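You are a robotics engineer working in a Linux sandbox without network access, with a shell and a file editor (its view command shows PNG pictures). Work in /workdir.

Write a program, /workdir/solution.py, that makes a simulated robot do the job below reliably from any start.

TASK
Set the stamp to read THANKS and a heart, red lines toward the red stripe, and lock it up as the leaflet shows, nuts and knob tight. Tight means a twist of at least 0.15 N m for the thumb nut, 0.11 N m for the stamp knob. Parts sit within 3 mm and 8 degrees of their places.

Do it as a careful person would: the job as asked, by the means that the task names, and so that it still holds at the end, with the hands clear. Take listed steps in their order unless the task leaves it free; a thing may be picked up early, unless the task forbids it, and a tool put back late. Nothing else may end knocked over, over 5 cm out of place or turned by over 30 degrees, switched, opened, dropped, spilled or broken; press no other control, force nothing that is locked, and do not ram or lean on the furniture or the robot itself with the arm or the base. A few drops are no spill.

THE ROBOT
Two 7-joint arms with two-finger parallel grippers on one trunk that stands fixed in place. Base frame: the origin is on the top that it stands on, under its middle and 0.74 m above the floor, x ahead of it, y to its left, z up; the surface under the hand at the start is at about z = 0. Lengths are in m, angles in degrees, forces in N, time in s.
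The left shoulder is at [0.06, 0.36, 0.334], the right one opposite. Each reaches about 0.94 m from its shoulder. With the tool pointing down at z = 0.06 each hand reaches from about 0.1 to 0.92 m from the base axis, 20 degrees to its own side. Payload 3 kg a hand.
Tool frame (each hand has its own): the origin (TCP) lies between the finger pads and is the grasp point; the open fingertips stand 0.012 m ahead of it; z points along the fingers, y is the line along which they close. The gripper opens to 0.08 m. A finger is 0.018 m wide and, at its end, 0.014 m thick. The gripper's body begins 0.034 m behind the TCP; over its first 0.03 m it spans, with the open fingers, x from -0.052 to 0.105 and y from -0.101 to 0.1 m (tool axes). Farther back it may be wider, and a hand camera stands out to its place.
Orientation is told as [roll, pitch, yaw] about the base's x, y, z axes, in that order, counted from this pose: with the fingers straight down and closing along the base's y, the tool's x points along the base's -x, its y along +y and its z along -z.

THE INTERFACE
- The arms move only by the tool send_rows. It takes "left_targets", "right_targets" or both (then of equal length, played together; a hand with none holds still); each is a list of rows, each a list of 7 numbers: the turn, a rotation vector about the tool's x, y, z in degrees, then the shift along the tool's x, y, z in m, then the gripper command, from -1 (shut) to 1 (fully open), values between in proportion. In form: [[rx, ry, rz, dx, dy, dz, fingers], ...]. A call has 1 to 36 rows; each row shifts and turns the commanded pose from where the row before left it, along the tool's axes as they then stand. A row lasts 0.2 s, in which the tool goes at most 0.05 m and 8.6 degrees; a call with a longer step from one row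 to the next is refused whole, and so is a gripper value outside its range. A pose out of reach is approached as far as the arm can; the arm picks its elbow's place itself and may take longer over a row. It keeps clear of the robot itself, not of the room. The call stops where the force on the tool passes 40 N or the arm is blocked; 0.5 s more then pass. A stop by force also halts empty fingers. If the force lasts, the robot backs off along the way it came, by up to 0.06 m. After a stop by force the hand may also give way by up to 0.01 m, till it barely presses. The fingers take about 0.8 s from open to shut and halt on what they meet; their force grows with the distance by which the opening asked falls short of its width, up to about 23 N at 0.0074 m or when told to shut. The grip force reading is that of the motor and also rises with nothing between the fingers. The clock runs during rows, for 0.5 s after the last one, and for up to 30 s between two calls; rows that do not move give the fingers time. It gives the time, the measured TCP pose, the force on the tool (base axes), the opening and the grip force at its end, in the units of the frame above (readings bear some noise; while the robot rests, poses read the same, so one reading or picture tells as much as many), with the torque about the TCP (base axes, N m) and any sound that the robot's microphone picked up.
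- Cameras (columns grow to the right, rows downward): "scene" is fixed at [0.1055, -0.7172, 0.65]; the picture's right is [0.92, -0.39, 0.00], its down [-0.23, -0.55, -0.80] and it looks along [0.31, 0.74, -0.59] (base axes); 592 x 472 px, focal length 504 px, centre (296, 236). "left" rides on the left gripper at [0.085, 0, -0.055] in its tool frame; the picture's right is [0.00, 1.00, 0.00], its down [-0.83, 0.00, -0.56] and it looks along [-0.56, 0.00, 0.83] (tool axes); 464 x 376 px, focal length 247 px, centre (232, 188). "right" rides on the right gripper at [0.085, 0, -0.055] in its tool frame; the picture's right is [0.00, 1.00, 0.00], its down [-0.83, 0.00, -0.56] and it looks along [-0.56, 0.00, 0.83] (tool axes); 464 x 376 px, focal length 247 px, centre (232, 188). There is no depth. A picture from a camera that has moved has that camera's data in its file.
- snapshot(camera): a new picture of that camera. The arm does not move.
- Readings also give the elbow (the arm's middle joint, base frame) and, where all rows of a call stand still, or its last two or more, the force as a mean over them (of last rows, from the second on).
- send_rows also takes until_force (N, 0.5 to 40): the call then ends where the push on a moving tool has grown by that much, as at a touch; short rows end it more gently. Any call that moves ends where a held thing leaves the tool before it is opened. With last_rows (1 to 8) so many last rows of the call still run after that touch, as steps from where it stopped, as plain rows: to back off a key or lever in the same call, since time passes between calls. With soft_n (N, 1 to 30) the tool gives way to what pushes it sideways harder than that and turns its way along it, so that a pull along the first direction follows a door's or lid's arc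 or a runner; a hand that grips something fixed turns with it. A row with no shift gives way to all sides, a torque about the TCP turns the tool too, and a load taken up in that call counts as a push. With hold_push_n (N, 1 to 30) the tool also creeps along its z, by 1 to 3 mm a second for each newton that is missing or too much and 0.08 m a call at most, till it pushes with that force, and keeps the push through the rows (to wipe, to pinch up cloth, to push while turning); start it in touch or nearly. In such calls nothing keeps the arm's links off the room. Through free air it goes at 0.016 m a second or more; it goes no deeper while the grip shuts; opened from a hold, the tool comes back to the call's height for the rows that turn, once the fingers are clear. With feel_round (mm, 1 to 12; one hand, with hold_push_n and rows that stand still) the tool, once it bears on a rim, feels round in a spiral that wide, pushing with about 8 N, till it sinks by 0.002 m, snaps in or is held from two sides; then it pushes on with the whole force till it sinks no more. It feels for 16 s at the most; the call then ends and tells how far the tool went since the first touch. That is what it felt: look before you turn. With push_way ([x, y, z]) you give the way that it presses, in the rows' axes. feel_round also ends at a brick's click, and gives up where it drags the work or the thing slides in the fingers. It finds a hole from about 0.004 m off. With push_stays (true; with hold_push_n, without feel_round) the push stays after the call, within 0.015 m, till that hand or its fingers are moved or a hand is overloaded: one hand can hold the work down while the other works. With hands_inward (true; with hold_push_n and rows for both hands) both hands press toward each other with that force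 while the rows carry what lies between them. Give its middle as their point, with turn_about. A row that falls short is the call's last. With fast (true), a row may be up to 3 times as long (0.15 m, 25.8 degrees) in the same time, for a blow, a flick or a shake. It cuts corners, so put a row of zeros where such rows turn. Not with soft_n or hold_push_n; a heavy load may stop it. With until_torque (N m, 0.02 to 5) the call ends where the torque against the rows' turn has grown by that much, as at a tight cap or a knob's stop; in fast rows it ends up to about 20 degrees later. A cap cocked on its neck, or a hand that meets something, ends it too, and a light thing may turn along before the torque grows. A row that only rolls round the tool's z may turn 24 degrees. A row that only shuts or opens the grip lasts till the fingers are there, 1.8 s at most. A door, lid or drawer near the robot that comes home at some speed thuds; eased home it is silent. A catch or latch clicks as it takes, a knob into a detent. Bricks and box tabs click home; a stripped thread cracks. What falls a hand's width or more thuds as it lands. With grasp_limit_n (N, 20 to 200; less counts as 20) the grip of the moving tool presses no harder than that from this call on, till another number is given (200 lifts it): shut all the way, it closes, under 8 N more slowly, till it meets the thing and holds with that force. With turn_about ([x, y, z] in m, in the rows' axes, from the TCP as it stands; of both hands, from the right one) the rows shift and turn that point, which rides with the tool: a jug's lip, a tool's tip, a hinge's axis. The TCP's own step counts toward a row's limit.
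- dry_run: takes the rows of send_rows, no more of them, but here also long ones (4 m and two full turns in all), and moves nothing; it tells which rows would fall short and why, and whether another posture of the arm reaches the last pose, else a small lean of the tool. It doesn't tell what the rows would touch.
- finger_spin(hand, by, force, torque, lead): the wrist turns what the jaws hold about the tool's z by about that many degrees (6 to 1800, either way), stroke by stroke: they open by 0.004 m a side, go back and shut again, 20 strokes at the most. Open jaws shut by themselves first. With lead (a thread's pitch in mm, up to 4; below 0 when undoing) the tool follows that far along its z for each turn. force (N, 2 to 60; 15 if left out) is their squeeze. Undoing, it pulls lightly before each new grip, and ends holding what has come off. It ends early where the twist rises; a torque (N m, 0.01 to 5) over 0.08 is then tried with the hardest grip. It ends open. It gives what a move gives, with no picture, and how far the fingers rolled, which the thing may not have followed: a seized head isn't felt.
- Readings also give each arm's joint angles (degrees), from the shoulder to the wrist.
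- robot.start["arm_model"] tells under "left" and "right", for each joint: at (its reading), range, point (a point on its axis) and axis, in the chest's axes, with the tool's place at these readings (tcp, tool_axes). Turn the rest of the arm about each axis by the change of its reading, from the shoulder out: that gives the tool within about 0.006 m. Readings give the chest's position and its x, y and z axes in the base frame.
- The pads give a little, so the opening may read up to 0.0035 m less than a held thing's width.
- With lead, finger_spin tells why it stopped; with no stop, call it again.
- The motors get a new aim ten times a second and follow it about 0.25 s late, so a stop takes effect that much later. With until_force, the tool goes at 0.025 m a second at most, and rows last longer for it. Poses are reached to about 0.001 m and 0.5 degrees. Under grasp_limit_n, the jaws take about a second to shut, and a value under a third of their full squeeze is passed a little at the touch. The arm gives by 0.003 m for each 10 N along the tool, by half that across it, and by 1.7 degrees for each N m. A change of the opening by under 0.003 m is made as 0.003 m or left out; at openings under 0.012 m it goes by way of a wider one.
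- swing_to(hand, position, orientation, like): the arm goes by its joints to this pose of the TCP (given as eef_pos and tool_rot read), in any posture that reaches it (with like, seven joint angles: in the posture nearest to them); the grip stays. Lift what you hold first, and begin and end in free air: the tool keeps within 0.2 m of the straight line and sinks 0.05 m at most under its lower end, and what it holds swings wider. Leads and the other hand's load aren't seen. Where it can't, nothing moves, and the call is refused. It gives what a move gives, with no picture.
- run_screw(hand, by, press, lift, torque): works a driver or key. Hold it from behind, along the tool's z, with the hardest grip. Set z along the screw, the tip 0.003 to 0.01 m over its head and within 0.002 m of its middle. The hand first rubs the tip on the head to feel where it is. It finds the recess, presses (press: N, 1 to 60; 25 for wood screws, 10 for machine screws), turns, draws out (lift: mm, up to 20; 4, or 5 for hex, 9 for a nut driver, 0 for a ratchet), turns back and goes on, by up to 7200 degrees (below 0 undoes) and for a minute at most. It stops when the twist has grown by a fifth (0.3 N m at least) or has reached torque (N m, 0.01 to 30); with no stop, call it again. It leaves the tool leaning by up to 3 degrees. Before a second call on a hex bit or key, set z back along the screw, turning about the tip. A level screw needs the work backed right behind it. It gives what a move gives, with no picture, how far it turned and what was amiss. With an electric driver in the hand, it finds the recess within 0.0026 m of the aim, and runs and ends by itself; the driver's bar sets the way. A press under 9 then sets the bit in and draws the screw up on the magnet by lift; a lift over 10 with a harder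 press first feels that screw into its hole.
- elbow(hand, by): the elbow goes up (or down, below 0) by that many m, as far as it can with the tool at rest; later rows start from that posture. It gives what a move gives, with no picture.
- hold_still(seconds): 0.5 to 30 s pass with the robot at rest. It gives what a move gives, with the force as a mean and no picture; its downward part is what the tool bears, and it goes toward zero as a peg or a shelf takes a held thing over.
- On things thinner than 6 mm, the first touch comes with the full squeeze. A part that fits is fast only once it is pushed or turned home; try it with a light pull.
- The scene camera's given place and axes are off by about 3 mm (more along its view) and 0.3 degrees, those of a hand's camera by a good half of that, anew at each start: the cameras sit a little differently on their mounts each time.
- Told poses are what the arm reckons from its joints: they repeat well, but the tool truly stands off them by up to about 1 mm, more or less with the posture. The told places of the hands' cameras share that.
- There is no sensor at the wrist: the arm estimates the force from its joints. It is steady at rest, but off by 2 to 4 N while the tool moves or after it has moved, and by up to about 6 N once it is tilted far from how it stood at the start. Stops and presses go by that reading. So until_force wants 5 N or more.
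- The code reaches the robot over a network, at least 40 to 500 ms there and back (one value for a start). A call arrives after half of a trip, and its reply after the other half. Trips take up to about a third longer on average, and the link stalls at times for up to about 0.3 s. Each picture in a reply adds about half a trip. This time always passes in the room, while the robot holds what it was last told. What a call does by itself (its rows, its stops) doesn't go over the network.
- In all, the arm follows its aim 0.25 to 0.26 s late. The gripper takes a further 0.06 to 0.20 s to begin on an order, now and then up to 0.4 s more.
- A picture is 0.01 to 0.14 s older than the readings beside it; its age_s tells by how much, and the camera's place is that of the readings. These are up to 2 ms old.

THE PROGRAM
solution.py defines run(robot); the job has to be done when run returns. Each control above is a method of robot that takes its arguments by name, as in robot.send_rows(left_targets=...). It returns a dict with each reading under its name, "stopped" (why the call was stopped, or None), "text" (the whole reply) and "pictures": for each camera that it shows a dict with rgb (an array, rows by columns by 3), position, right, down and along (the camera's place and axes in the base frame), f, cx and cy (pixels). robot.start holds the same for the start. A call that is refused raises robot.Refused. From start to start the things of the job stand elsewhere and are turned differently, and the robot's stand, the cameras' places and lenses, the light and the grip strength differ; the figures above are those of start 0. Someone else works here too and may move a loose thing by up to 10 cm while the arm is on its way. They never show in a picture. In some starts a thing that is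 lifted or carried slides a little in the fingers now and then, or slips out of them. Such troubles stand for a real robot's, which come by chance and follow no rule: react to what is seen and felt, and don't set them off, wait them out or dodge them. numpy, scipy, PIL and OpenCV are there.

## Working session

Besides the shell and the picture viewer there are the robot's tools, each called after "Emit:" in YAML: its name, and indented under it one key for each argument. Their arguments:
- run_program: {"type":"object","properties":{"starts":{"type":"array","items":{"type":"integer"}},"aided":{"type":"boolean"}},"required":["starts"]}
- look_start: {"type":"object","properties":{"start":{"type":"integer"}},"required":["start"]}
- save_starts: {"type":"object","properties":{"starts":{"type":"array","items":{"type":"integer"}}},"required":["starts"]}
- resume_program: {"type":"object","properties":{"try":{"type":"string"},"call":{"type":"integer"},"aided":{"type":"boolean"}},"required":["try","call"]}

Start 0 reads:
clock: 0.0
left_eef_pos: [0.4489, 0.3221, 0.3386]
left_tool_rot: [0.0, -0.1, 0.1]
left_contact_force: [0.0, 0.0, 0.0]
left_torque: [0.0, 0.0, 0.0]
left_width: 0.0801
left_grasp_force: 0.1
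left_joint angles: [4.5, -28.1, 1.0, 145.9, 0.5, 62.1, 5.2]
left_elbow: [-0.0159, 0.365, 0.6519]
right_eef_pos: [0.5474, -0.0419, 0.3468]
right_tool_rot: [0.0, 0.0, 0.0]
right_contact_force: [0.0, 0.0, 0.0]
right_torque: [0.0, 0.0, 0.0]
right_width: 0.0801
right_grasp_force: 0.1
right_joint angles: [28.6, 5.3, 4.7, 109.7, -0.5, 65.1, 33.5]
right_elbow: [0.1541, -0.3012, 0.6411]
chest position: [-0.0001, 0.0, 0.3338]
chest axes: [[1.0, 0.0, 0.0], [0.0, 1.0, 0.0], [0.0, 0.0, 1.0]]
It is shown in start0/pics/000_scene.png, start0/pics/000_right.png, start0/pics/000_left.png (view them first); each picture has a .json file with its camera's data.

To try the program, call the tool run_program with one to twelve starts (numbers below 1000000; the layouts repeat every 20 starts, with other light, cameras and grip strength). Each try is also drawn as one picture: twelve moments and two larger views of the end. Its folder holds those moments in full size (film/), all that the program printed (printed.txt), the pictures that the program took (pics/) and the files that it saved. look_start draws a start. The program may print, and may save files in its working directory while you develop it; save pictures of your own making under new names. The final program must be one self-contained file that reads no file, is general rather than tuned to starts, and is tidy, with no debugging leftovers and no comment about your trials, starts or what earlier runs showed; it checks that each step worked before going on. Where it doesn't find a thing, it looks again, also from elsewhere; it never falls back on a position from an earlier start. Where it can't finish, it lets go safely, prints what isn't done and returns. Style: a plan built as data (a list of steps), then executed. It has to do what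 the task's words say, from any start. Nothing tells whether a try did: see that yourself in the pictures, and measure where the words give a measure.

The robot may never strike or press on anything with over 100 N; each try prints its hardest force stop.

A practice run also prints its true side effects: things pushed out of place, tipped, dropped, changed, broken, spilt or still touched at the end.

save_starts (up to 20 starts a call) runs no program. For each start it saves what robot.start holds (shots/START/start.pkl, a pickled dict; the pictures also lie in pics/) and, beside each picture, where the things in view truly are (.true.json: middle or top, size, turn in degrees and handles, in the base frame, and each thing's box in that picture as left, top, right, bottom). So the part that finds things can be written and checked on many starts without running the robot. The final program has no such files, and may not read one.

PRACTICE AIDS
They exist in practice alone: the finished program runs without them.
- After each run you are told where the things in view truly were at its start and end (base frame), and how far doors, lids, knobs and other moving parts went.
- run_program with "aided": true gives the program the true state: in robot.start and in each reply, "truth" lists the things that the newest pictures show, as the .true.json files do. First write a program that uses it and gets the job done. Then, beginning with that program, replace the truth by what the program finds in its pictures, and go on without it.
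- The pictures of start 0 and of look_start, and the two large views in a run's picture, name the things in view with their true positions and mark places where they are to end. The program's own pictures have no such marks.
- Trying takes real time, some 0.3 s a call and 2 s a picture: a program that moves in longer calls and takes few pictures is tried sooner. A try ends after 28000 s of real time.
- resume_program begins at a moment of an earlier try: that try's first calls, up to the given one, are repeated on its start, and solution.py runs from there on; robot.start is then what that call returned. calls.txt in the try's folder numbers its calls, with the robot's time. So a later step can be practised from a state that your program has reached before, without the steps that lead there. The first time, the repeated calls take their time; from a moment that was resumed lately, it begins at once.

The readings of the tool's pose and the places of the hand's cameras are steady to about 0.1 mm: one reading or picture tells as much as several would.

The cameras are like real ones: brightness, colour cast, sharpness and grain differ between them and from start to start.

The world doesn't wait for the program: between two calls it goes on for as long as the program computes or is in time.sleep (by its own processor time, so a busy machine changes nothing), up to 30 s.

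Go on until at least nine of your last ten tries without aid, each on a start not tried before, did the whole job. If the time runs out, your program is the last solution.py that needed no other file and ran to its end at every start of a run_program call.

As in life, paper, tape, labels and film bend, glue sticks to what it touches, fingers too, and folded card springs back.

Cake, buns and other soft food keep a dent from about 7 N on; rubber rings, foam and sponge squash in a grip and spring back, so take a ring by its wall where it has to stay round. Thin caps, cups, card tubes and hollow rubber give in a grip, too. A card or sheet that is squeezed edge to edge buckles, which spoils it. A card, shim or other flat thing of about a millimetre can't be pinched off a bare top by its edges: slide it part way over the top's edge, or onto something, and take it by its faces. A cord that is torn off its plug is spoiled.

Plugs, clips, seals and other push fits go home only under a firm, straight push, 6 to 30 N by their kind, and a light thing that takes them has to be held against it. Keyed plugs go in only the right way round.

```bash
cd /workdir; ls -laR . | head -50; cat start0/pics/*.json; nproc; free -g; python3 -V
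```

```text
.:
total 16
drwxr-xr-x  4 agent agent 4096 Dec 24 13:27 .
drwxr-xr-x 22 root  root  4096 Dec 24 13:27 ..
drwxr-xr-x  2 agent agent 4096 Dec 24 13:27 pics
drwxr-xr-x  3 agent agent 4096 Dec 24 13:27 start0

./pics:
total 8
drwxr-xr-x 2 agent agent 4096 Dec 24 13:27 .
drwxr-xr-x 4 agent agent 4096 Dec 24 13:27 ..

./start0:
total 12
drwxr-xr-x 3 agent agent 4096 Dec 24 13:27 .
drwxr-xr-x 4 agent agent 4096 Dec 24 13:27 ..
drwxr-xr-x 2 agent agent 4096 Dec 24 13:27 pics

./start0/pics:
total 876
drwxr-xr-x 2 agent agent   4096 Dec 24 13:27 .
drwxr-xr-x 3 agent agent   4096 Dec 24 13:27 ..
-rw-r--r-- 1 agent agent    192 Jan  1  1970 000_left.json
-rw-r--r-- 1 agent agent 227870 Jan  1  1970 000_left.png
-rw-r--r-- 1 agent agent    197 Jan  1  1970 000_right.json
-rw-r--r-- 1 agent agent 203503 Jan  1  1970 000_right.png
-rw-r--r-- 1 agent agent    195 Jan  1  1970 000_scene.json
-rw-r--r-- 1 agent agent 440318 Jan  1  1970 000_scene.png
{"position": [0.3632, 0.3227, 0.3933], "right": [-0.0005, 1.0, 0.0], "down": [0.8258, 0.0004, 0.5639], "along": [0.5639, 0.0003, -0.8258], "f": 247.2, "cx": 232.0, "cy": 188.0, "age_s": 0.019}{"position": [0.4613, -0.0422, 0.4014], "right": [0.001, 1.0, -0.0004], "down": [0.8274, -0.0006, 0.5616], "along": [0.5616, -0.0009, -0.8274], "f": 247.2, "cx": 232.0, "cy": 188.0, "age_s": 0.037}{"position": [0.1055, -0.7172, 0.65], "right": [0.9222, -0.3867, 0.0], "down": [-0.23, -0.5485, -0.8039], "along": [0.3108, 0.7413, -0.5948], "f": 504.1, "cx": 296.0, "cy": 236.0, "age_s": 0.042}2
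               total        used        free      shared  buff/cache   available
Mem:               3           0           3           0           0           3
Swap:              0           0           0
Python 3.13.15
```

View /workdir/start0/pics/000_scene.png

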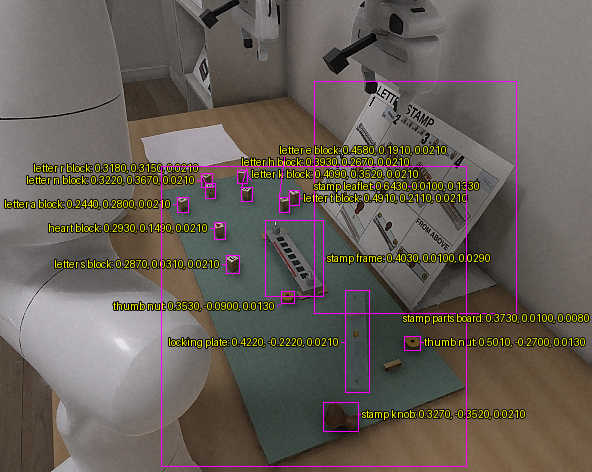

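View /workdir/start0/pics/000_right.png

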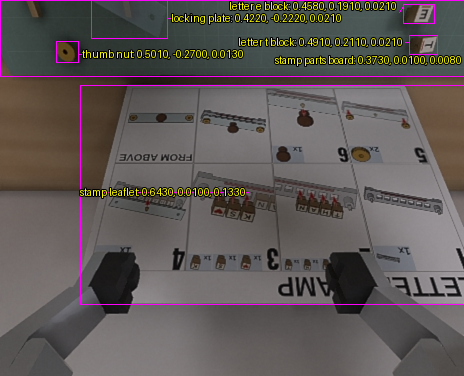

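View /workdir/start0/pics/000_left.png

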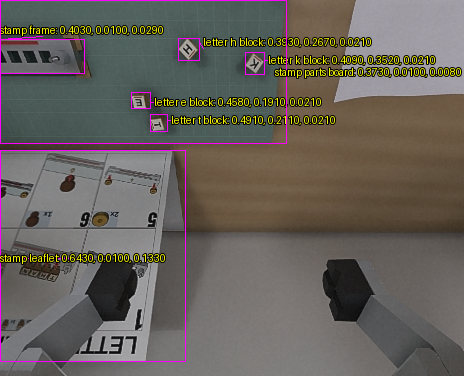

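Emit:
save_starts:
  starts: [0,1,2,3,4,5,6,7,8,9,10,11,12,13,14,15,16,17,18,19]

```text
shots/0: start.pkl, pics/000_scene.true.json, pics/000_right.true.json, pics/000_left.true.json
shots/1: start.pkl, pics/000_scene.true.json, pics/000_right.true.json, pics/000_left.true.json
shots/2: start.pkl, pics/000_scene.true.json, pics/000_right.true.json, pics/000_left.true.json
shots/3: start.pkl, pics/000_scene.true.json, pics/000_right.true.json, pics/000_left.true.json
shots/4: start.pkl, pics/000_scene.true.json, pics/000_right.true.json, pics/000_left.true.json
shots/5: start.pkl, pics/000_scene.true.json, pics/000_right.true.json, pics/000_left.true.json
shots/6: start.pkl, pics/000_scene.true.json, pics/000_right.true.json, pics/000_left.true.json
shots/7: start.pkl, pics/000_scene.true.json, pics/000_right.true.json, pics/000_left.true.json
shots/8: start.pkl, pics/000_scene.true.json, pics/000_right.true.json, pics/000_left.true.json
shots/9: start.pkl, pics/000_scene.true.json, pics/000_right.true.json, pics/000_left.true.json
shots/10: start.pkl, pics/000_scene.true.json, pics/000_right.true.json, pics/000_left.true.json
shots/11: start.pkl, pics/000_scene.true.json, pics/000_right.true.json, pics/000_left.true.json
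shots/12: start.pkl, pics/000_scene.true.json, pics/000_right.true.json, pics/000_left.true.json
shots/13: start.pkl, pics/000_scene.true.json, pics/000_right.true.json, pics/000_left.true.json
shots/14: start.pkl, pics/000_scene.true.json, pics/000_right.true.json, pics/000_left.true.json
shots/15: start.pkl, pics/000_scene.true.json, pics/000_right.true.json, pics/000_left.true.json
shots/16: start.pkl, pics/000_scene.true.json, pics/000_right.true.json, pics/000_left.true.json
shots/17: start.pkl, pics/000_scene.true.json, pics/000_right.true.json, pics/000_left.true.json
shots/18: start.pkl, pics/000_scene.true.json, pics/000_right.true.json, pics/000_left.true.json
shots/19: start.pkl, pics/000_scene.true.json, pics/000_right.true.json, pics/000_left.true.json
```

```bash
cd /workdir; ls -R shots | head -30; cat shots/0/pics/*scene*.true.json
```

```text
shots:
0
1
10
11
12
13
14
15
16
17
18
19
2
3
4
5
6
7
8
9

shots/0:
pics
start.pkl

shots/0/pics:
000_left.json
000_left.png
000_left.true.json
{"time_s": 0.0, "things": [{"name": "letter k block", "centre": [0.409, 0.352, 0.021], "size": [0.018, 0.018, 0.03], "yaw": -124.0, "tilt": 0, "foot_top_z": [0.006, 0.036], "box": [237, 170, 247, 183]}, {"name": "heart block", "centre": [0.293, 0.149, 0.021], "size": [0.018, 0.018, 0.03], "yaw": 91.0, "tilt": 0, "foot_top_z": [0.006, 0.036], "box": [214, 222, 225, 239]}, {"name": "letter a block", "centre": [0.244, 0.28, 0.021], "size": [0.018, 0.018, 0.03], "yaw": -72.0, "tilt": 0, "foot_top_z": [0.006, 0.036], "box": [177, 197, 188, 212]}, {"name": "letter s block", "centre": [0.287, 0.031, 0.021], "size": [0.018, 0.018, 0.03], "yaw": 21.0, "tilt": 0, "foot_top_z": [0.006, 0.036], "box": [226, 255, 239, 273]}, {"name": "letter t block", "centre": [0.491, 0.211, 0.021], "size":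 [0.018, 0.018, 0.03], "yaw": 7.0, "tilt": 0, "foot_top_z": [0.006, 0.036], "box": [289, 190, 299, 205]}, {"name": "letter n block", "centre": [0.322, 0.367, 0.021], "size": [0.018, 0.018, 0.03], "yaw": -148.0, "tilt": 0, "foot_top_z": [0.006, 0.036], "box": [201, 173, 212, 187]}, {"name": "letter h block", "centre": [0.393, 0.267, 0.021], "size": [0.018, 0.018, 0.03], "yaw": 133.0, "tilt": 0, "foot_top_z": [0.006, 0.036], "box": [241, 187, 252, 201]}, {"name": "locking plate", "centre": [0.422, -0.222, 0.021], "size": [0.204, 0.036, 0.016], "yaw": -117.0, "tilt": 4, "foot_top_z": [0.006, 0.036], "box": [345, 290, 369, 392]}, {"name": "thumb nut", "centre": [0.353, -0.09, 0.013], "size": [0.024, 0.024, 0.013], "yaw": 102.0, "tilt": 0, "foot_top_z": [0.006, 0.019], "box": [281, 291, 294, 303]}, {"name": "thumb nut", "centre": [0.501, -0.27, 0.013], "size": [0.024, 0.024, 0.013], "yaw": 41.0, "tilt": 0, "foot_top_z": [0.006, 0.019], "box": [404, 336, 420, 350]}, {"name": "stamp knob", "centre": [0.327, -0.352, 0.021], "size": [0.034, 0.034, 0.044], "yaw": -38.0, "tilt": 76, "foot_top_z": [-0.001, 0.043], "box": [323, 402, 358, 431]}, {"name": "stamp leaflet", "centre": [0.643, 0.01, 0.133], "size": [0.42, 0.193, 0.265], "yaw": -90.0, "tilt": 0, "foot_top_z": [0.0, 0.265], "box": [314, 81, 516, 313]}, {"name": "letter r block", "centre": [0.318, 0.315, 0.021], "size": [0.018, 0.018, 0.03], "yaw": 0.0, "tilt": 0, "foot_top_z": [0.006, 0.036], "box": [205, 183, 215, 198]}, {"name": "letter e block", "centre": [0.458, 0.191, 0.021], "size": [0.018, 0.018, 0.03], "yaw": -90.0, "tilt": 0, "foot_top_z": [0.006, 0.036], "box": [279, 197, 289, 212]}, {"name": "stamp frame", "centre": [0.403, 0.01, 0.029], "size": [0.204, 0.04, 0.045], "yaw": -90.0, "tilt": 0, "foot_top_z": [0.006,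 0.051], "box": [265, 220, 323, 296]}, {"name": "stamp parts board", "centre": [0.373, 0.01, 0.008], "size": [0.76, 0.32, 0.016], "yaw": -90.0, "tilt": 0, "foot_top_z": [0.0, 0.016], "box": [161, 166, 466, 466]}]}
```

```bash
cd /workdir; cat > show_truth.py <<'E'
import json,glob,pickle
for s in range(20):
    T={}
    for c in ['scene','left','right']:
        for t in json.load(open(f'shots/{s}/pics/000_{c}.true.json'))['things']:
            T[(t['name'],tuple(t['centre']))]=t
    print(s,' | '.join(f"{k[0].replace('letter ','').replace(' block','').replace('stamp ','').replace('locking ','').replace('thumb ','').replace('parts ','')} {t['centre'][0]:.3f},{t['centre'][1]:.3f} {t['yaw']:.0f}"+(f" t{t['tilt']}" if t['tilt'] else '') for k,t in sorted(T.items())))
d=pickle.load(open('shots/0/start.pkl','rb'))
for k,v in d.items():
    if k!='pictures': print(k,v)
E
python3 show_truth.py; python3 -c "
import cv2,scipy,numpy,PIL;print(cv2.__version__,scipy.__version__,numpy.__version__,PIL.__version__)"; pip list 2>/dev/null; fc-list | head
```

```text
0 heart 0.293,0.149 91 | a 0.244,0.280 -72 | e 0.458,0.191 -90 | h 0.393,0.267 133 | k 0.409,0.352 -124 | n 0.322,0.367 -148 | r 0.318,0.315 0 | s 0.287,0.031 21 | t 0.491,0.211 7 | plate 0.422,-0.222 -117 t4 | frame 0.403,0.010 -90 | knob 0.327,-0.352 -38 t76 | leaflet 0.643,0.010 -90 | board 0.373,0.010 -90 | nut 0.353,-0.090 102 | nut 0.501,-0.270 41
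1 heart 0.260,0.020 122 | a 0.328,0.404 -180 | e 0.408,0.191 -90 | h 0.183,0.050 -63 | k 0.288,0.146 -100 | n 0.297,0.024 18 | r 0.268,0.315 0 | s 0.192,-0.013 -11 | t 0.313,0.235 60 | plate 0.372,-0.225 -89 t20 | knob 0.312,-0.313 132 t76 | leaflet 0.593,0.010 -90 | nut 0.299,-0.189 -179 | nut 0.447,-0.248 -129
2 heart 0.300,0.072 146 | a 0.247,-0.001 -106 | e 0.408,0.141 -90 | h 0.199,0.199 69 | k 0.330,0.317 -47 | n 0.385,0.276 7 | r 0.268,0.265 0 | s 0.280,-0.094 -133 | t 0.441,-0.010 131 | plate 0.295,-0.282 14 | frame 0.353,-0.040 -90 | knob 0.260,-0.439 -133 t74 | leaflet 0.602,-0.040 -90 | board 0.323,-0.040 -90 | nut 0.291,-0.170 108 | nut 0.481,-0.339 -65
3 heart 0.302,0.243 -107 | a 0.201,0.073 176 | e 0.408,0.141 -90 | h 0.248,0.114 -38 | k 0.172,0.142 4 | n 0.323,0.186 131 | r 0.268,0.265 0 | s 0.256,0.056 119 | t 0.407,-0.045 71 | plate 0.377,-0.294 -112 t3 | frame 0.353,-0.040 -90 | knob 0.281,-0.343 -151 t76 | leaflet 0.593,-0.040 -90 | board 0.323,-0.040 -90 | nut 0.292,-0.171 39 | nut 0.332,-0.434 -148
4 heart 0.212,0.219 -142 | a 0.289,0.339 -38 | e 0.408,0.141 -90 | h 0.172,-0.025 80 | k 0.412,0.338 -75 | n 0.198,0.035 -98 | r 0.268,0.265 0 | s 0.294,0.083 24 | t 0.461,-0.028 -152 | plate 0.428,-0.338 34 t8 | frame 0.353,-0.040 -90 | knob 0.278,-0.355 -90 | leaflet 0.593,-0.040 -90 | nut 0.278,-0.225 -90 | nut 0.298,-0.294 -12
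5 heart 0.426,0.343 -17 | a 0.333,0.255 62 | e 0.458,0.191 -90 | h 0.254,0.220 103 | k 0.250,0.315 -178 | n 0.340,-0.012 0 | r 0.318,0.315 0 | s 0.251,0.036 145 | t 0.436,0.231 5 | plate 0.330,-0.150 1 | frame 0.403,0.010 -90 | knob 0.343,-0.078 137 t74 | leaflet 0.643,0.010 -90 | board 0.373,0.010 -90 | nut 0.382,-0.283 10 | nut 0.539,-0.249 -86 t52
6 heart 0.371,0.193 29 | a 0.290,0.122 -74 | e 0.408,0.141 -90 | h 0.301,0.371 -61 | k 0.191,0.083 -87 | n 0.197,0.199 81 | r 0.268,0.265 0 | s 0.210,-0.066 176 | t 0.422,0.009 -149 | plate 0.429,-0.374 -110 | frame 0.353,-0.040 -90 | knob 0.329,-0.370 -118 t76 | leaflet 0.593,-0.040 -90 | board 0.323,-0.040 -90 | nut 0.275,-0.243 -38 | nut 0.315,-0.302 -2
7 heart 0.314,0.279 158 | a 0.269,0.124 -133 | e 0.408,0.191 -90 | h 0.303,-0.016 69 | k 0.357,0.338 106 | n 0.244,0.082 -66 | r 0.268,0.315 0 | s 0.192,-0.043 -6 | t 0.446,0.152 157 | plate 0.398,-0.235 -90 | frame 0.353,0.010 -90 | knob 0.341,-0.237 -87 t76 | leaflet 0.593,0.010 -90 | board 0.323,0.010 -90 | nut 0.307,-0.320 -86 | nut 0.350,-0.355 136
8 heart 0.237,0.346 -96 | a 0.245,0.417 -100 | e 0.458,0.291 -90 | h 0.253,0.194 134 | k 0.271,0.277 -46 | n 0.281,0.314 0 | r 0.318,0.415 0 | s 0.219,0.105 74 | t 0.472,0.212 -76 | plate 0.405,-0.279 -179 t13 | frame 0.403,0.110 -90 | knob 0.501,-0.180 130 t74 | leaflet 0.643,0.110 -90 | board 0.373,0.110 -90 | nut 0.398,-0.209 144 | nut 0.490,-0.125 20
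9 heart 0.333,0.528 130 t90 | a 0.461,0.426 47 | e 0.458,0.291 -90 | h 0.270,0.037 -11 | k 0.368,0.518 33 t90 | n 0.258,0.163 51 | r 0.318,0.415 0 | s 0.454,0.500 -144 | t 0.477,0.176 -77 | plate 0.323,-0.126 -4 | frame 0.403,0.110 -90 | knob 0.507,-0.208 -137 t76 | leaflet 0.643,0.110 -90 | board 0.373,0.110 -90 | nut 0.328,0.005 -118 | nut 0.377,-0.275 -53 t48
10 heart 0.331,0.170 63 | a 0.283,0.241 -60 | e 0.458,0.191 -90 | h 0.385,0.382 162 | k 0.378,0.271 69 | n 0.276,0.301 10 | r 0.318,0.315 0 | s 0.308,0.120 146 | t 0.500,0.040 160 | plate 0.448,-0.235 -90 | frame 0.403,0.010 -90 | knob 0.358,-0.228 67 t76 | leaflet 0.644,0.025 -90 | board 0.373,0.010 -90 | nut 0.325,-0.158 -119 | nut 0.422,-0.368 7
11 heart 0.226,-0.051 14 | a 0.305,0.099 -152 | e 0.408,0.141 -90 | h 0.392,0.228 14 | k 0.216,0.223 -134 | n 0.302,0.167 6 | r 0.268,0.265 0 | s 0.410,0.316 154 | t 0.426,-0.056 -9 | plate 0.430,-0.372 -145 | frame 0.353,-0.040 -90 | knob 0.274,-0.403 -121 t76 | leaflet 0.597,-0.035 -89 | board 0.323,-0.040 -90 | nut 0.308,-0.241 -14 | nut 0.336,-0.328 35
12 heart 0.343,0.014 -121 | a 0.271,0.172 60 | e 0.458,0.091 -90 | h 0.253,0.088 46 | k 0.271,-0.009 154 | n 0.322,-0.156 23 | r 0.318,0.215 0 | s 0.303,0.044 -180 | t 0.470,0.006 -70 | plate 0.459,-0.442 -102 t6 | frame 0.403,-0.090 -90 | knob 0.346,-0.448 -147 t76 | leaflet 0.643,-0.090 -90 | nut 0.396,-0.392 152 | nut 0.496,-0.332 15
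13 heart 0.284,0.072 -11 | a 0.398,0.283 79 | e 0.408,0.141 -90 | h 0.205,0.026 84 | k 0.358,0.354 -78 | n 0.300,0.191 -54 | r 0.268,0.265 0 | s 0.293,-0.004 -158 | t 0.323,0.086 -159 | plate 0.413,-0.391 31 | frame 0.353,-0.040 -90 | knob 0.280,-0.182 178 t76 | leaflet 0.601,-0.024 -90 | board 0.323,-0.040 -90 | nut 0.297,-0.297 -170 | nut 0.432,-0.294 19
14 heart 0.421,0.476 158 t90 | a 0.307,0.403 179 | e 0.458,0.241 -90 | h 0.276,0.054 -102 | k 0.437,0.385 151 | n 0.239,0.016 82 | r 0.318,0.365 0 | s 0.342,0.091 -139 | t 0.480,-0.067 13 | plate 0.449,-0.230 -91 | frame 0.403,0.060 -90 | knob 0.389,-0.295 -68 t76 | leaflet 0.643,0.060 -90 | board 0.373,0.060 -90 | nut 0.336,-0.333 -88 | nut 0.346,-0.120 -136
15 heart 0.372,0.234 42 | a 0.195,0.113 63 | e 0.408,0.141 -90 | h 0.288,-0.030 -51 | k 0.367,0.352 -155 | n 0.272,0.033 8 | s 0.306,-0.099 174 | t 0.452,-0.024 -38 | plate 0.398,-0.285 -90 | knob 0.303,-0.358 59 t76 | leaflet 0.593,-0.040 -90 | nut 0.296,-0.149 -136 | nut 0.455,-0.339 54
16 heart 0.442,0.404 -107 | a 0.330,0.118 111 | e 0.458,0.191 -90 | h 0.248,0.222 -45 | k 0.227,0.279 -120 | n 0.316,0.176 147 | r 0.318,0.315 0 | s 0.269,0.329 -84 | t 0.394,0.170 -9 | plate 0.409,-0.290 -70 | frame 0.403,0.010 -90 | knob 0.328,-0.305 -90 | leaflet 0.643,0.010 -90 | board 0.373,0.010 -90 | nut 0.353,-0.079 168 | nut 0.514,-0.280 157
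17 heart 0.216,0.096 160 | a 0.384,0.283 66 | e 0.408,0.191 -90 | h 0.249,-0.044 127 | k 0.177,0.168 -45 | n 0.179,-0.003 -138 | r 0.268,0.315 0 | s 0.285,0.378 -113 | t 0.460,0.151 -117 | plate 0.364,-0.322 -151 t8 | frame 0.353,0.010 -90 | knob 0.293,-0.204 118 t76 | leaflet 0.593,0.010 -90 | board 0.323,0.010 -90 | nut 0.302,-0.132 -165 | nut 0.342,-0.283 178
18 heart 0.272,0.250 27 | a 0.417,0.355 80 | e 0.458,0.191 -90 | h 0.261,0.002 84 | k 0.427,0.277 10 | n 0.323,0.356 27 | r 0.318,0.315 0 | s 0.285,0.192 89 | t 0.518,-0.100 98 | plate 0.447,-0.355 -89 t6 | frame 0.403,0.010 -90 | knob 0.333,-0.358 120 t75 | leaflet 0.643,0.010 -90 | board 0.373,0.010 -90 | nut 0.389,-0.239 70 | nut 0.518,-0.287 -58
19 heart 0.224,0.067 76 | a 0.303,0.099 -58 | e 0.408,0.241 -90 | h 0.256,-0.011 -138 | k 0.314,0.408 153 | n 0.203,0.153 170 | r 0.268,0.365 0 | s 0.184,0.202 -150 | t 0.403,0.028 103 | plate 0.444,-0.256 -8 t7 | frame 0.353,0.060 -90 | knob 0.288,-0.121 -40 t76 | leaflet 0.593,0.060 -90 | board 0.323,0.060 -90 | nut 0.277,-0.062 -139 | nut 0.463,-0.194 45
stopped None
text clock: 0.0
left_eef_pos: [0.4489, 0.3221, 0.3386]
left_tool_rot: [0.0, -0.1, 0.1]
left_contact_force: [0.0, 0.0, 0.0]
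left_torque: [0.0, 0.0, 0.0]
left_width: 0.0801
left_grasp_force: 0.1
left_joint angles: [4.5, -28.1, 1.0, 145.9, 0.5, 62.1, 5.2]
left_elbow: [-0.0159, 0.365, 0.6519]
right_eef_pos: [0.5474, -0.0419, 0.3468]
right_tool_rot: [0.0, 0.0, 0.0]
right_contact_force: [0.0, 0.0, 0.0]
right_torque: [0.0, 0.0, 0.0]
right_width: 0.0801
right_grasp_force: 0.1
right_joint angles: [28.6, 5.3, 4.7, 109.7, -0.5, 65.1, 33.5]
right_elbow: [0.1541, -0.3012, 0.6411]
chest position: [-0.0001, 0.0, 0.3338]
chest axes: [[1.0, 0.0, 0.0], [0.0, 1.0, 0.0], [0.0, 0.0, 1.0]]
clock 0.0
left_eef_pos [0.4489, 0.3221, 0.3386]
left_tool_rot [0.0, -0.1, 0.1]
left_contact_force [0.0, 0.0, 0.0]
left_torque [0.0, 0.0, 0.0]
left_width 0.0801
left_grasp_force 0.1
left_joint angles [4.5, -28.1, 1.0, 145.9, 0.5, 62.1, 5.2]
left_elbow [-0.0159, 0.365, 0.6519]
right_eef_pos [0.5474, -0.0419, 0.3468]
right_tool_rot [0.0, 0.0, 0.0]
right_contact_force [0.0, 0.0, 0.0]
right_torque [0.0, 0.0, 0.0]
right_width 0.0801
right_grasp_force 0.1
right_joint angles [28.6, 5.3, 4.7, 109.7, -0.5, 65.1, 33.5]
right_elbow [0.1541, -0.3012, 0.6411]
chest position [-0.0001, 0.0, 0.3338]
chest axes [[1.0, 0.0, 0.0], [0.0, 1.0, 0.0], [0.0, 0.0, 1.0]]
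arm_model {'left': {'at': [4.52, -28.06, 0.98, 145.89, 0.52, 62.05, 5.2], 'range': [[-164.0, 164.0], [-99.0, 99.0], [-164.0, 164.0], [6.0, 174.0], [-164.0, 164.0], [-33.0, 179.0], [-209.0, 119.0]], 'point': [[0.06, 0.36, 0.0], [0.06, 0.36, 0.0], [-0.0882, 0.3717, 0.2789], [-0.0158, 0.3646, 0.3177], [0.3608, 0.33, 0.2114], [0.3608, 0.33, 0.2114], [0.4486, 0.3221, 0.1046]], 'axis': [[0.0, 0.0, -1.0], [0.0787, 0.9969, 0.0], [0.469, -0.037, -0.8824], [0.0937, 0.9956, 0.008], [-0.8808, 0.0792, 0.4668], [0.0895, 0.996, 0.0], [-0.0021, 0.0002, 1.0]], 'slides': [False, False, False, False, False, False, False], 'tcp': [0.4489, 0.3221, 0.0046], 'tool_axes': [[-1.0, -0.0012, -0.0021], [-0.0012, 1.0, -0.0002], [0.0021, -0.0002, -1.0]]}, 'right': {'at': [28.57, 5.27, 4.72, 109.72, -0.48, 65.07, 33.49], 'range': [[-164.0, 164.0], [-99.0, 99.0], [-164.0, 164.0], [6.0, 174.0], [-164.0, 164.0], [-33.0, 179.0], [-209.0, 119.0]], 'point': [[0.06, -0.36, 0.0], [0.06, -0.36, 0.0], [0.0855, -0.3461, 0.3147], [0.1541, -0.301, 0.3071], [0.4739, -0.0903, 0.2198], [0.4739, -0.0903, 0.2198], [0.5472, -0.0418, 0.1127]], 'axis': [[0.0, 0.0, 1.0], [-0.4783, 0.8782, 0.0], [0.0807, 0.0439, 0.9958], [-0.5487, 0.836, 0.0076], [0.7561, 0.5001, -0.4223], [-0.5517, 0.834, -0.0001], [-0.0006, -0.0005, -1.0]], 'slides': [False, False, False, False, False, False, False], 'tcp': [0.5472, -0.0419, 0.0127], 'tool_axes': [[-1.0, 0.0001, 0.0006], [0.0001, 1.0, -0.0005], [-0.0006, -0.0005, -1.0]]}}
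4.12.0 1.16.1 2.3.5 12.3.0bash: fc-list: command not found
```

```bash
cd /workdir; python3 -c "
import cv2,numpy as np
im=cv2.imread('shots/0/pics/000_right.png')
c=cv2.rotate(im[80:310,70:464],cv2.ROTATE_180)
cv2.imwrite('v.png',cv2.resize(c,None,fx=3.5,fy=3.5,interpolation=cv2.INTER_CUBIC))
im=cv2.imread('shots/0/pics/000_scene.png')
cv2.imwrite('v2.png',cv2.resize(im[150:472,150:520],None,fx=3.5,fy=3.5,interpolation=cv2.INTER_CUBIC))
"
```

```text
(no output)
```

View /workdir/v.png

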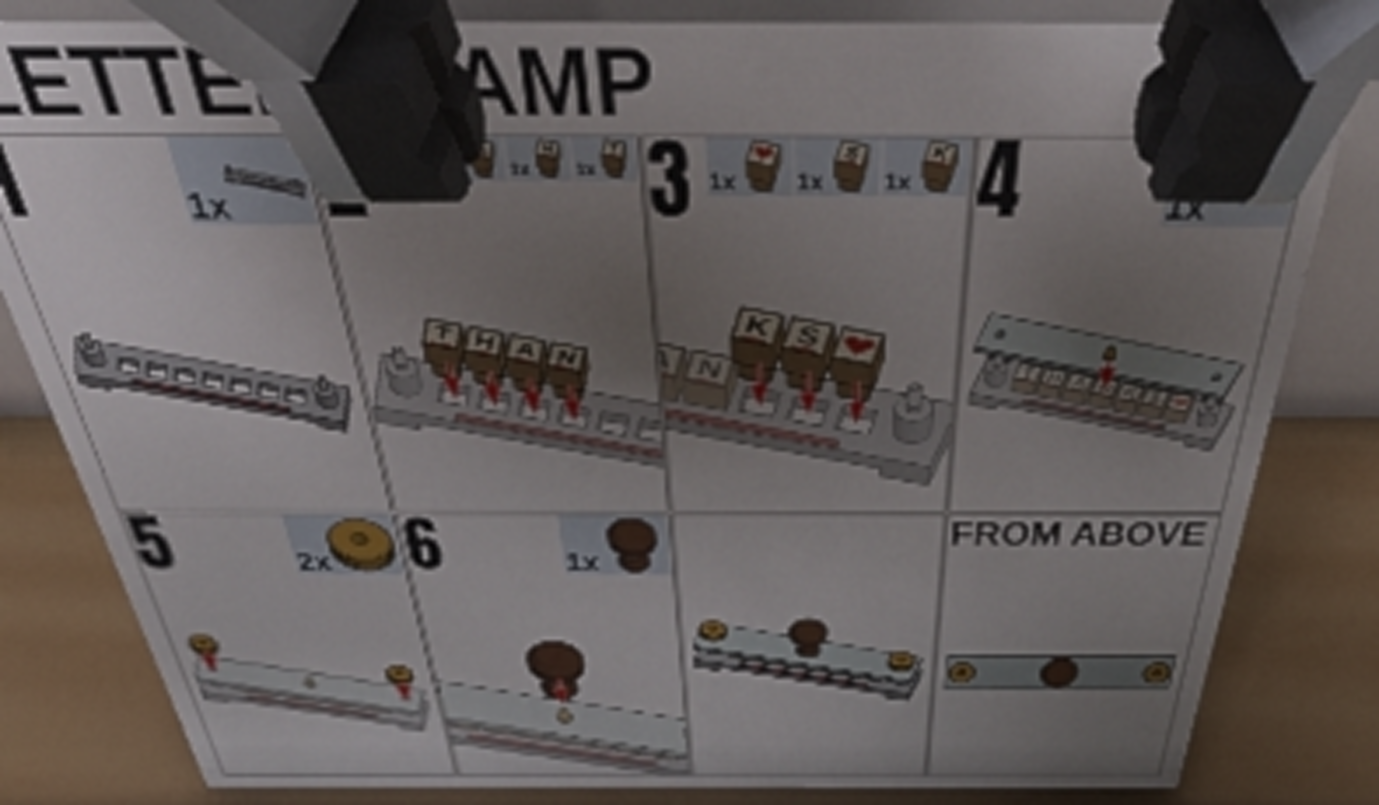

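View /workdir/v2.png

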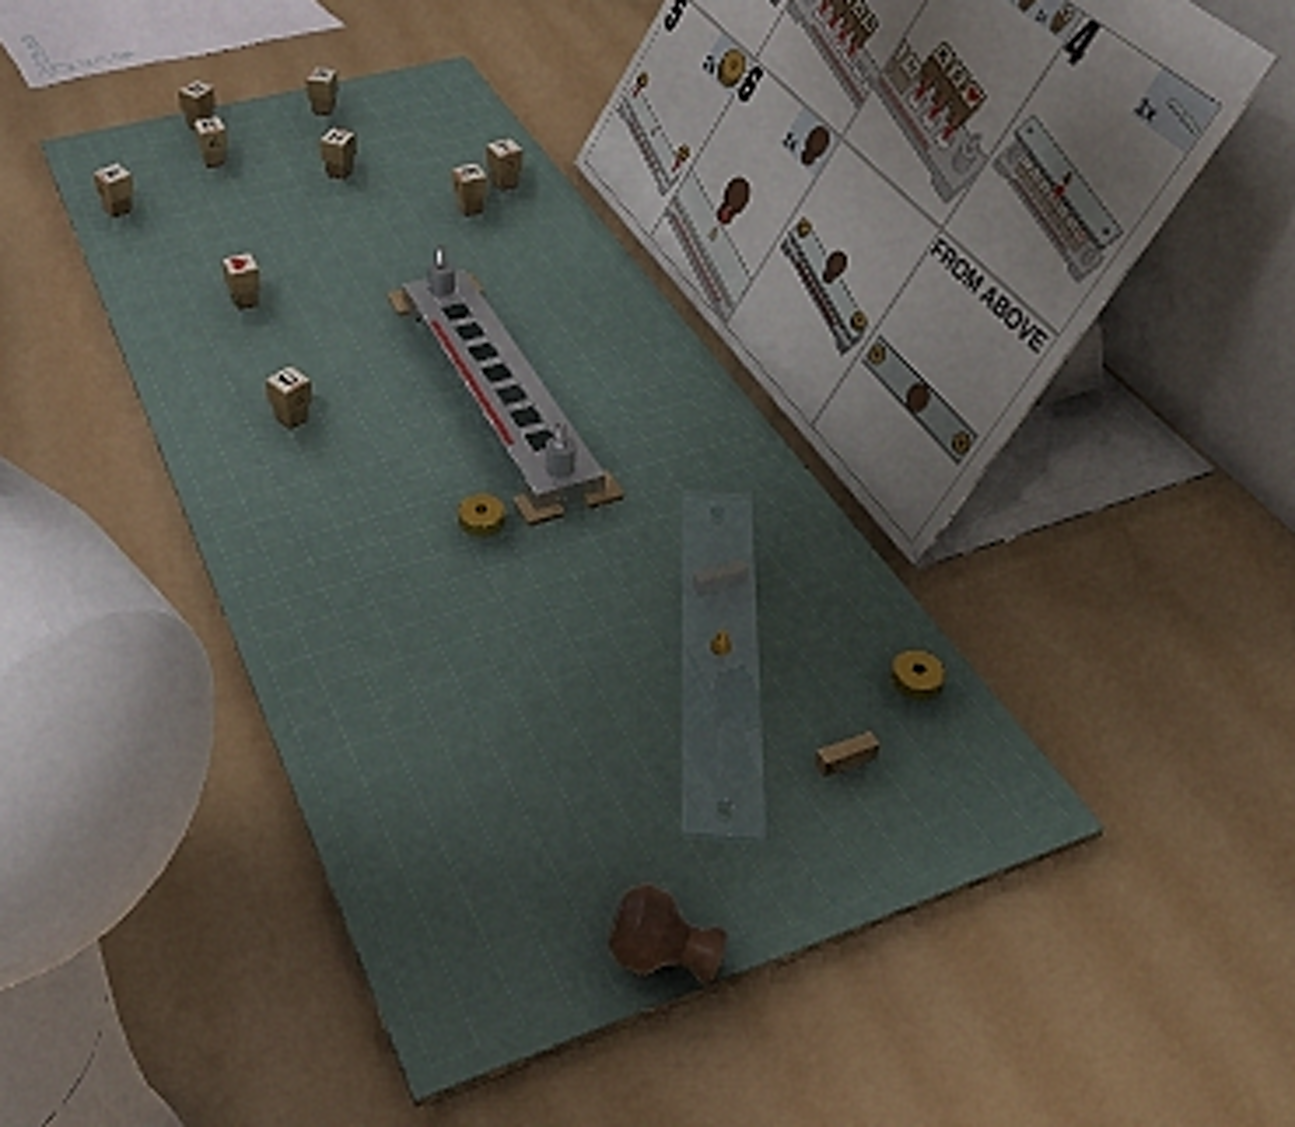

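```bash
cd /workdir; python3 -c "
import cv2,numpy as np
for k in range(2):
  ims=[]
  for s in range(k*10,k*10+10):
    im=cv2.imread(f'shots/{s}/pics/000_scene.png')
    im=cv2.resize(im,(592,472))
    cv2.putText(im,str(s),(10,30),0,1,(0,255,255),2)
    ims.append(im)
  ims+= [np.zeros_like(im)]*2
  cv2.imwrite(f'v{k}.png',np.vstack([np.hstack(ims[i*3:i*3+3]) for i in range(4)]))
import pickle
for s in range(20):
  d=pickle.load(open(f'shots/{s}/start.pkl','rb'))
  print(s,d['left_eef_pos'],d['right_eef_pos'],d['left_tool_rot'],d['right_tool_rot'],d['chest position'],d['pictures']['scene']['position'],[ (c,p['rgb'].shape,p['f']) for c,p in d['pictures'].items()])
"
```

```text
0 [0.4489, 0.3221, 0.3386] [0.5474, -0.0419, 0.3468] [0.0, -0.1, 0.1] [0.0, 0.0, 0.0] [-0.0001, 0.0, 0.3338] [ 0.1055 -0.7172  0.65  ] [('scene', (472, 592, 3), 504.1), ('right', (376, 464, 3), 247.2), ('left', (376, 464, 3), 247.2)]
1 [0.4599, 0.3196, 0.3316] [0.6301, -0.1713, 0.3433] [0.0, 0.0, 0.0] [0.0, 0.0, 0.0] [-0.0, 0.0002, 0.334] [-0.0216 -0.063   1.0134] [('scene', (472, 592, 3), 496.2), ('right', (376, 464, 3), 247.2), ('left', (376, 464, 3), 247.2)]
2 [0.5379, 0.1838, 0.3171] [0.5189, -0.2846, 0.3543] [0.0, 0.0, 0.0] [0.0, 0.0, 0.0] [0.0, 0.0, 0.334] [-0.056   0.067   1.0087] [('scene', (472, 592, 3), 446.8), ('right', (376, 464, 3), 247.2), ('left', (376, 464, 3), 247.2)]
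3 [0.5817, 0.0794, 0.2663] [0.5194, -0.3559, 0.3373] [0.0, 0.0, 0.0] [0.0, 0.0, -0.1] [-0.0, -0.0002, 0.3342] [-0.0186 -0.029   1.0041] [('scene', (472, 592, 3), 402.0), ('right', (376, 464, 3), 247.2), ('left', (376, 464, 3), 247.2)]
4 [0.5666, 0.2059, 0.3138] [0.5937, -0.311, 0.2491] [0.0, 0.0, 0.0] [0.0, 0.0, 0.0] [0.0001, 0.0003, 0.3339] [-0.0382 -0.0406  1.0784] [('scene', (472, 592, 3), 562.5), ('right', (376, 464, 3), 247.2), ('left', (376, 464, 3), 247.2)]
5 [0.4559, 0.4199, 0.3149] [0.5115, -0.063, 0.3261] [0.0, 0.0, -0.1] [0.0, 0.0, 0.1] [0.0001, 0.0, 0.3341] [0.0191 0.2267 1.0431] [('scene', (472, 592, 3), 528.8), ('right', (376, 464, 3), 247.2), ('left', (376, 464, 3), 247.2)]
6 [0.5253, 0.1929, 0.3053] [0.5411, -0.2602, 0.2577] [0.0, 0.0, 0.0] [0.0, -0.1, 0.2] [-0.0, 0.0001, 0.3342] [ 0.0384 -0.1308  1.1343] [('scene', (472, 592, 3), 648.4), ('right', (376, 464, 3), 247.2), ('left', (376, 464, 3), 247.2)]
7 [0.5126, 0.1751, 0.3046] [0.6293, -0.2562, 0.3484] [0.0, 0.0, 0.0] [0.0, 0.0, -0.1] [0.0002, -0.0, 0.3341] [ 0.0059 -0.1313  0.9928] [('scene', (472, 592, 3), 648.4), ('right', (376, 464, 3), 247.2), ('left', (376, 464, 3), 247.2)]
8 [0.4712, 0.4807, 0.3572] [0.5573, -0.0513, 0.3341] [0.0, 0.0, 0.0] [0.0, -0.1, 0.0] [-0.0001, -0.0001, 0.334] [-0.0067  0.0537  1.0781] [('scene', (472, 592, 3), 620.2), ('right', (376, 464, 3), 247.2), ('left', (376, 464, 3), 247.2)]
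9 [0.4149, 0.4129, 0.3523] [0.6472, -0.0726, 0.3025] [0.0, 0.0, 0.0] [0.0, 0.0, -0.1] [0.0, 0.0, 0.334] [0.0028 0.0108 1.0197] [('scene', (472, 592, 3), 539.5), ('right', (376, 464, 3), 247.2), ('left', (376, 464, 3), 247.2)]
10 [0.5507, 0.3251, 0.2761] [0.5651, -0.1126, 0.2795] [0.0, 0.0, 0.1] [0.0, 0.0, 0.0] [-0.0001, 0.0, 0.3339] [ 0.0084 -0.1035  1.029 ] [('scene', (472, 592, 3), 593.7), ('right', (376, 464, 3), 247.2), ('left', (376, 464, 3), 247.2)]
11 [0.6085, 0.1857, 0.256] [0.6258, -0.3061, 0.3101] [0.0, 0.0, 0.1] [0.0, 0.0, 0.1] [0.0001, 0.0001, 0.334] [-0.0022  0.0451  1.0638] [('scene', (472, 592, 3), 422.1), ('right', (376, 464, 3), 247.2), ('left', (376, 464, 3), 247.2)]
12 [0.5923, 0.1571, 0.3175] [0.5602, -0.4012, 0.3468] [0.1, 0.0, 0.1] [0.0, 0.1, 0.0] [0.0, -0.0, 0.334] [ 9.8900e-02 -7.0000e-04  1.0659e+00] [('scene', (472, 592, 3), 492.0), ('right', (376, 464, 3), 247.2), ('left', (376, 464, 3), 247.2)]
13 [0.5255, 0.2534, 0.2496] [0.6046, -0.1398, 0.3118] [0.0, 0.0, 0.0] [0.0, 0.0, 0.0] [0.0001, 0.0001, 0.3339] [ 0.0397 -0.0101  1.1089] [('scene', (472, 592, 3), 482.9), ('right', (376, 464, 3), 247.2), ('left', (376, 464, 3), 247.2)]
14 [0.4591, 0.3204, 0.3046] [0.5, -0.1413, 0.2655] [0.0, 0.0, 0.0] [0.0, 0.0, 0.1] [0.0001, 0.0002, 0.334] [0.121  0.0358 1.0933] [('scene', (472, 592, 3), 613.5), ('right', (376, 464, 3), 247.2), ('left', (376, 464, 3), 247.2)]
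15 [0.6366, 0.2287, 0.28] [0.5945, -0.3654, 0.3512] [0.0, 0.1, 0.2] [0.0, -0.2, 0.1] [-0.0001, -0.0001, 0.3341] [-0.0082 -0.0695  1.0822] [('scene', (472, 592, 3), 575.8), ('right', (376, 464, 3), 247.2), ('left', (376, 464, 3), 247.2)]
16 [0.5034, 0.2334, 0.291] [0.6449, -0.1585, 0.2967] [0.0, 0.1, 0.0] [0.0, 0.0, 0.0] [-0.0001, -0.0, 0.3339] [-0.0184  0.0193  1.0405] [('scene', (472, 592, 3), 488.1), ('right', (376, 464, 3), 247.2), ('left', (376, 464, 3), 247.2)]
17 [0.5257, 0.1918, 0.2696] [0.6039, -0.1844, 0.2863] [0.0, 0.0, 0.0] [0.0, 0.0, 0.0] [-0.0001, 0.0001, 0.334] [-0.1661 -0.0314  1.3748] [('scene', (472, 592, 3), 648.4), ('right', (376, 464, 3), 247.2), ('left', (376, 464, 3), 247.2)]
18 [0.6001, 0.2318, 0.266] [0.5539, -0.2765, 0.2624] [0.0, 0.0, 0.1] [0.1, 0.0, 0.0] [-0.0, 0.0002, 0.3339] [0.0805 0.1268 1.064 ] [('scene', (472, 592, 3), 614.2), ('right', (376, 464, 3), 247.2), ('left', (376, 464, 3), 247.2)]
19 [0.4898, 0.2923, 0.3386] [0.5467, -0.1291, 0.3263] [0.0, 0.0, 0.1] [0.1, 0.0, -0.1] [-0.0001, -0.0001, 0.334] [-0.0218  0.0563  1.06  ] [('scene', (472, 592, 3), 615.8), ('right', (376, 464, 3), 247.2), ('left', (376, 464, 3), 247.2)]
```

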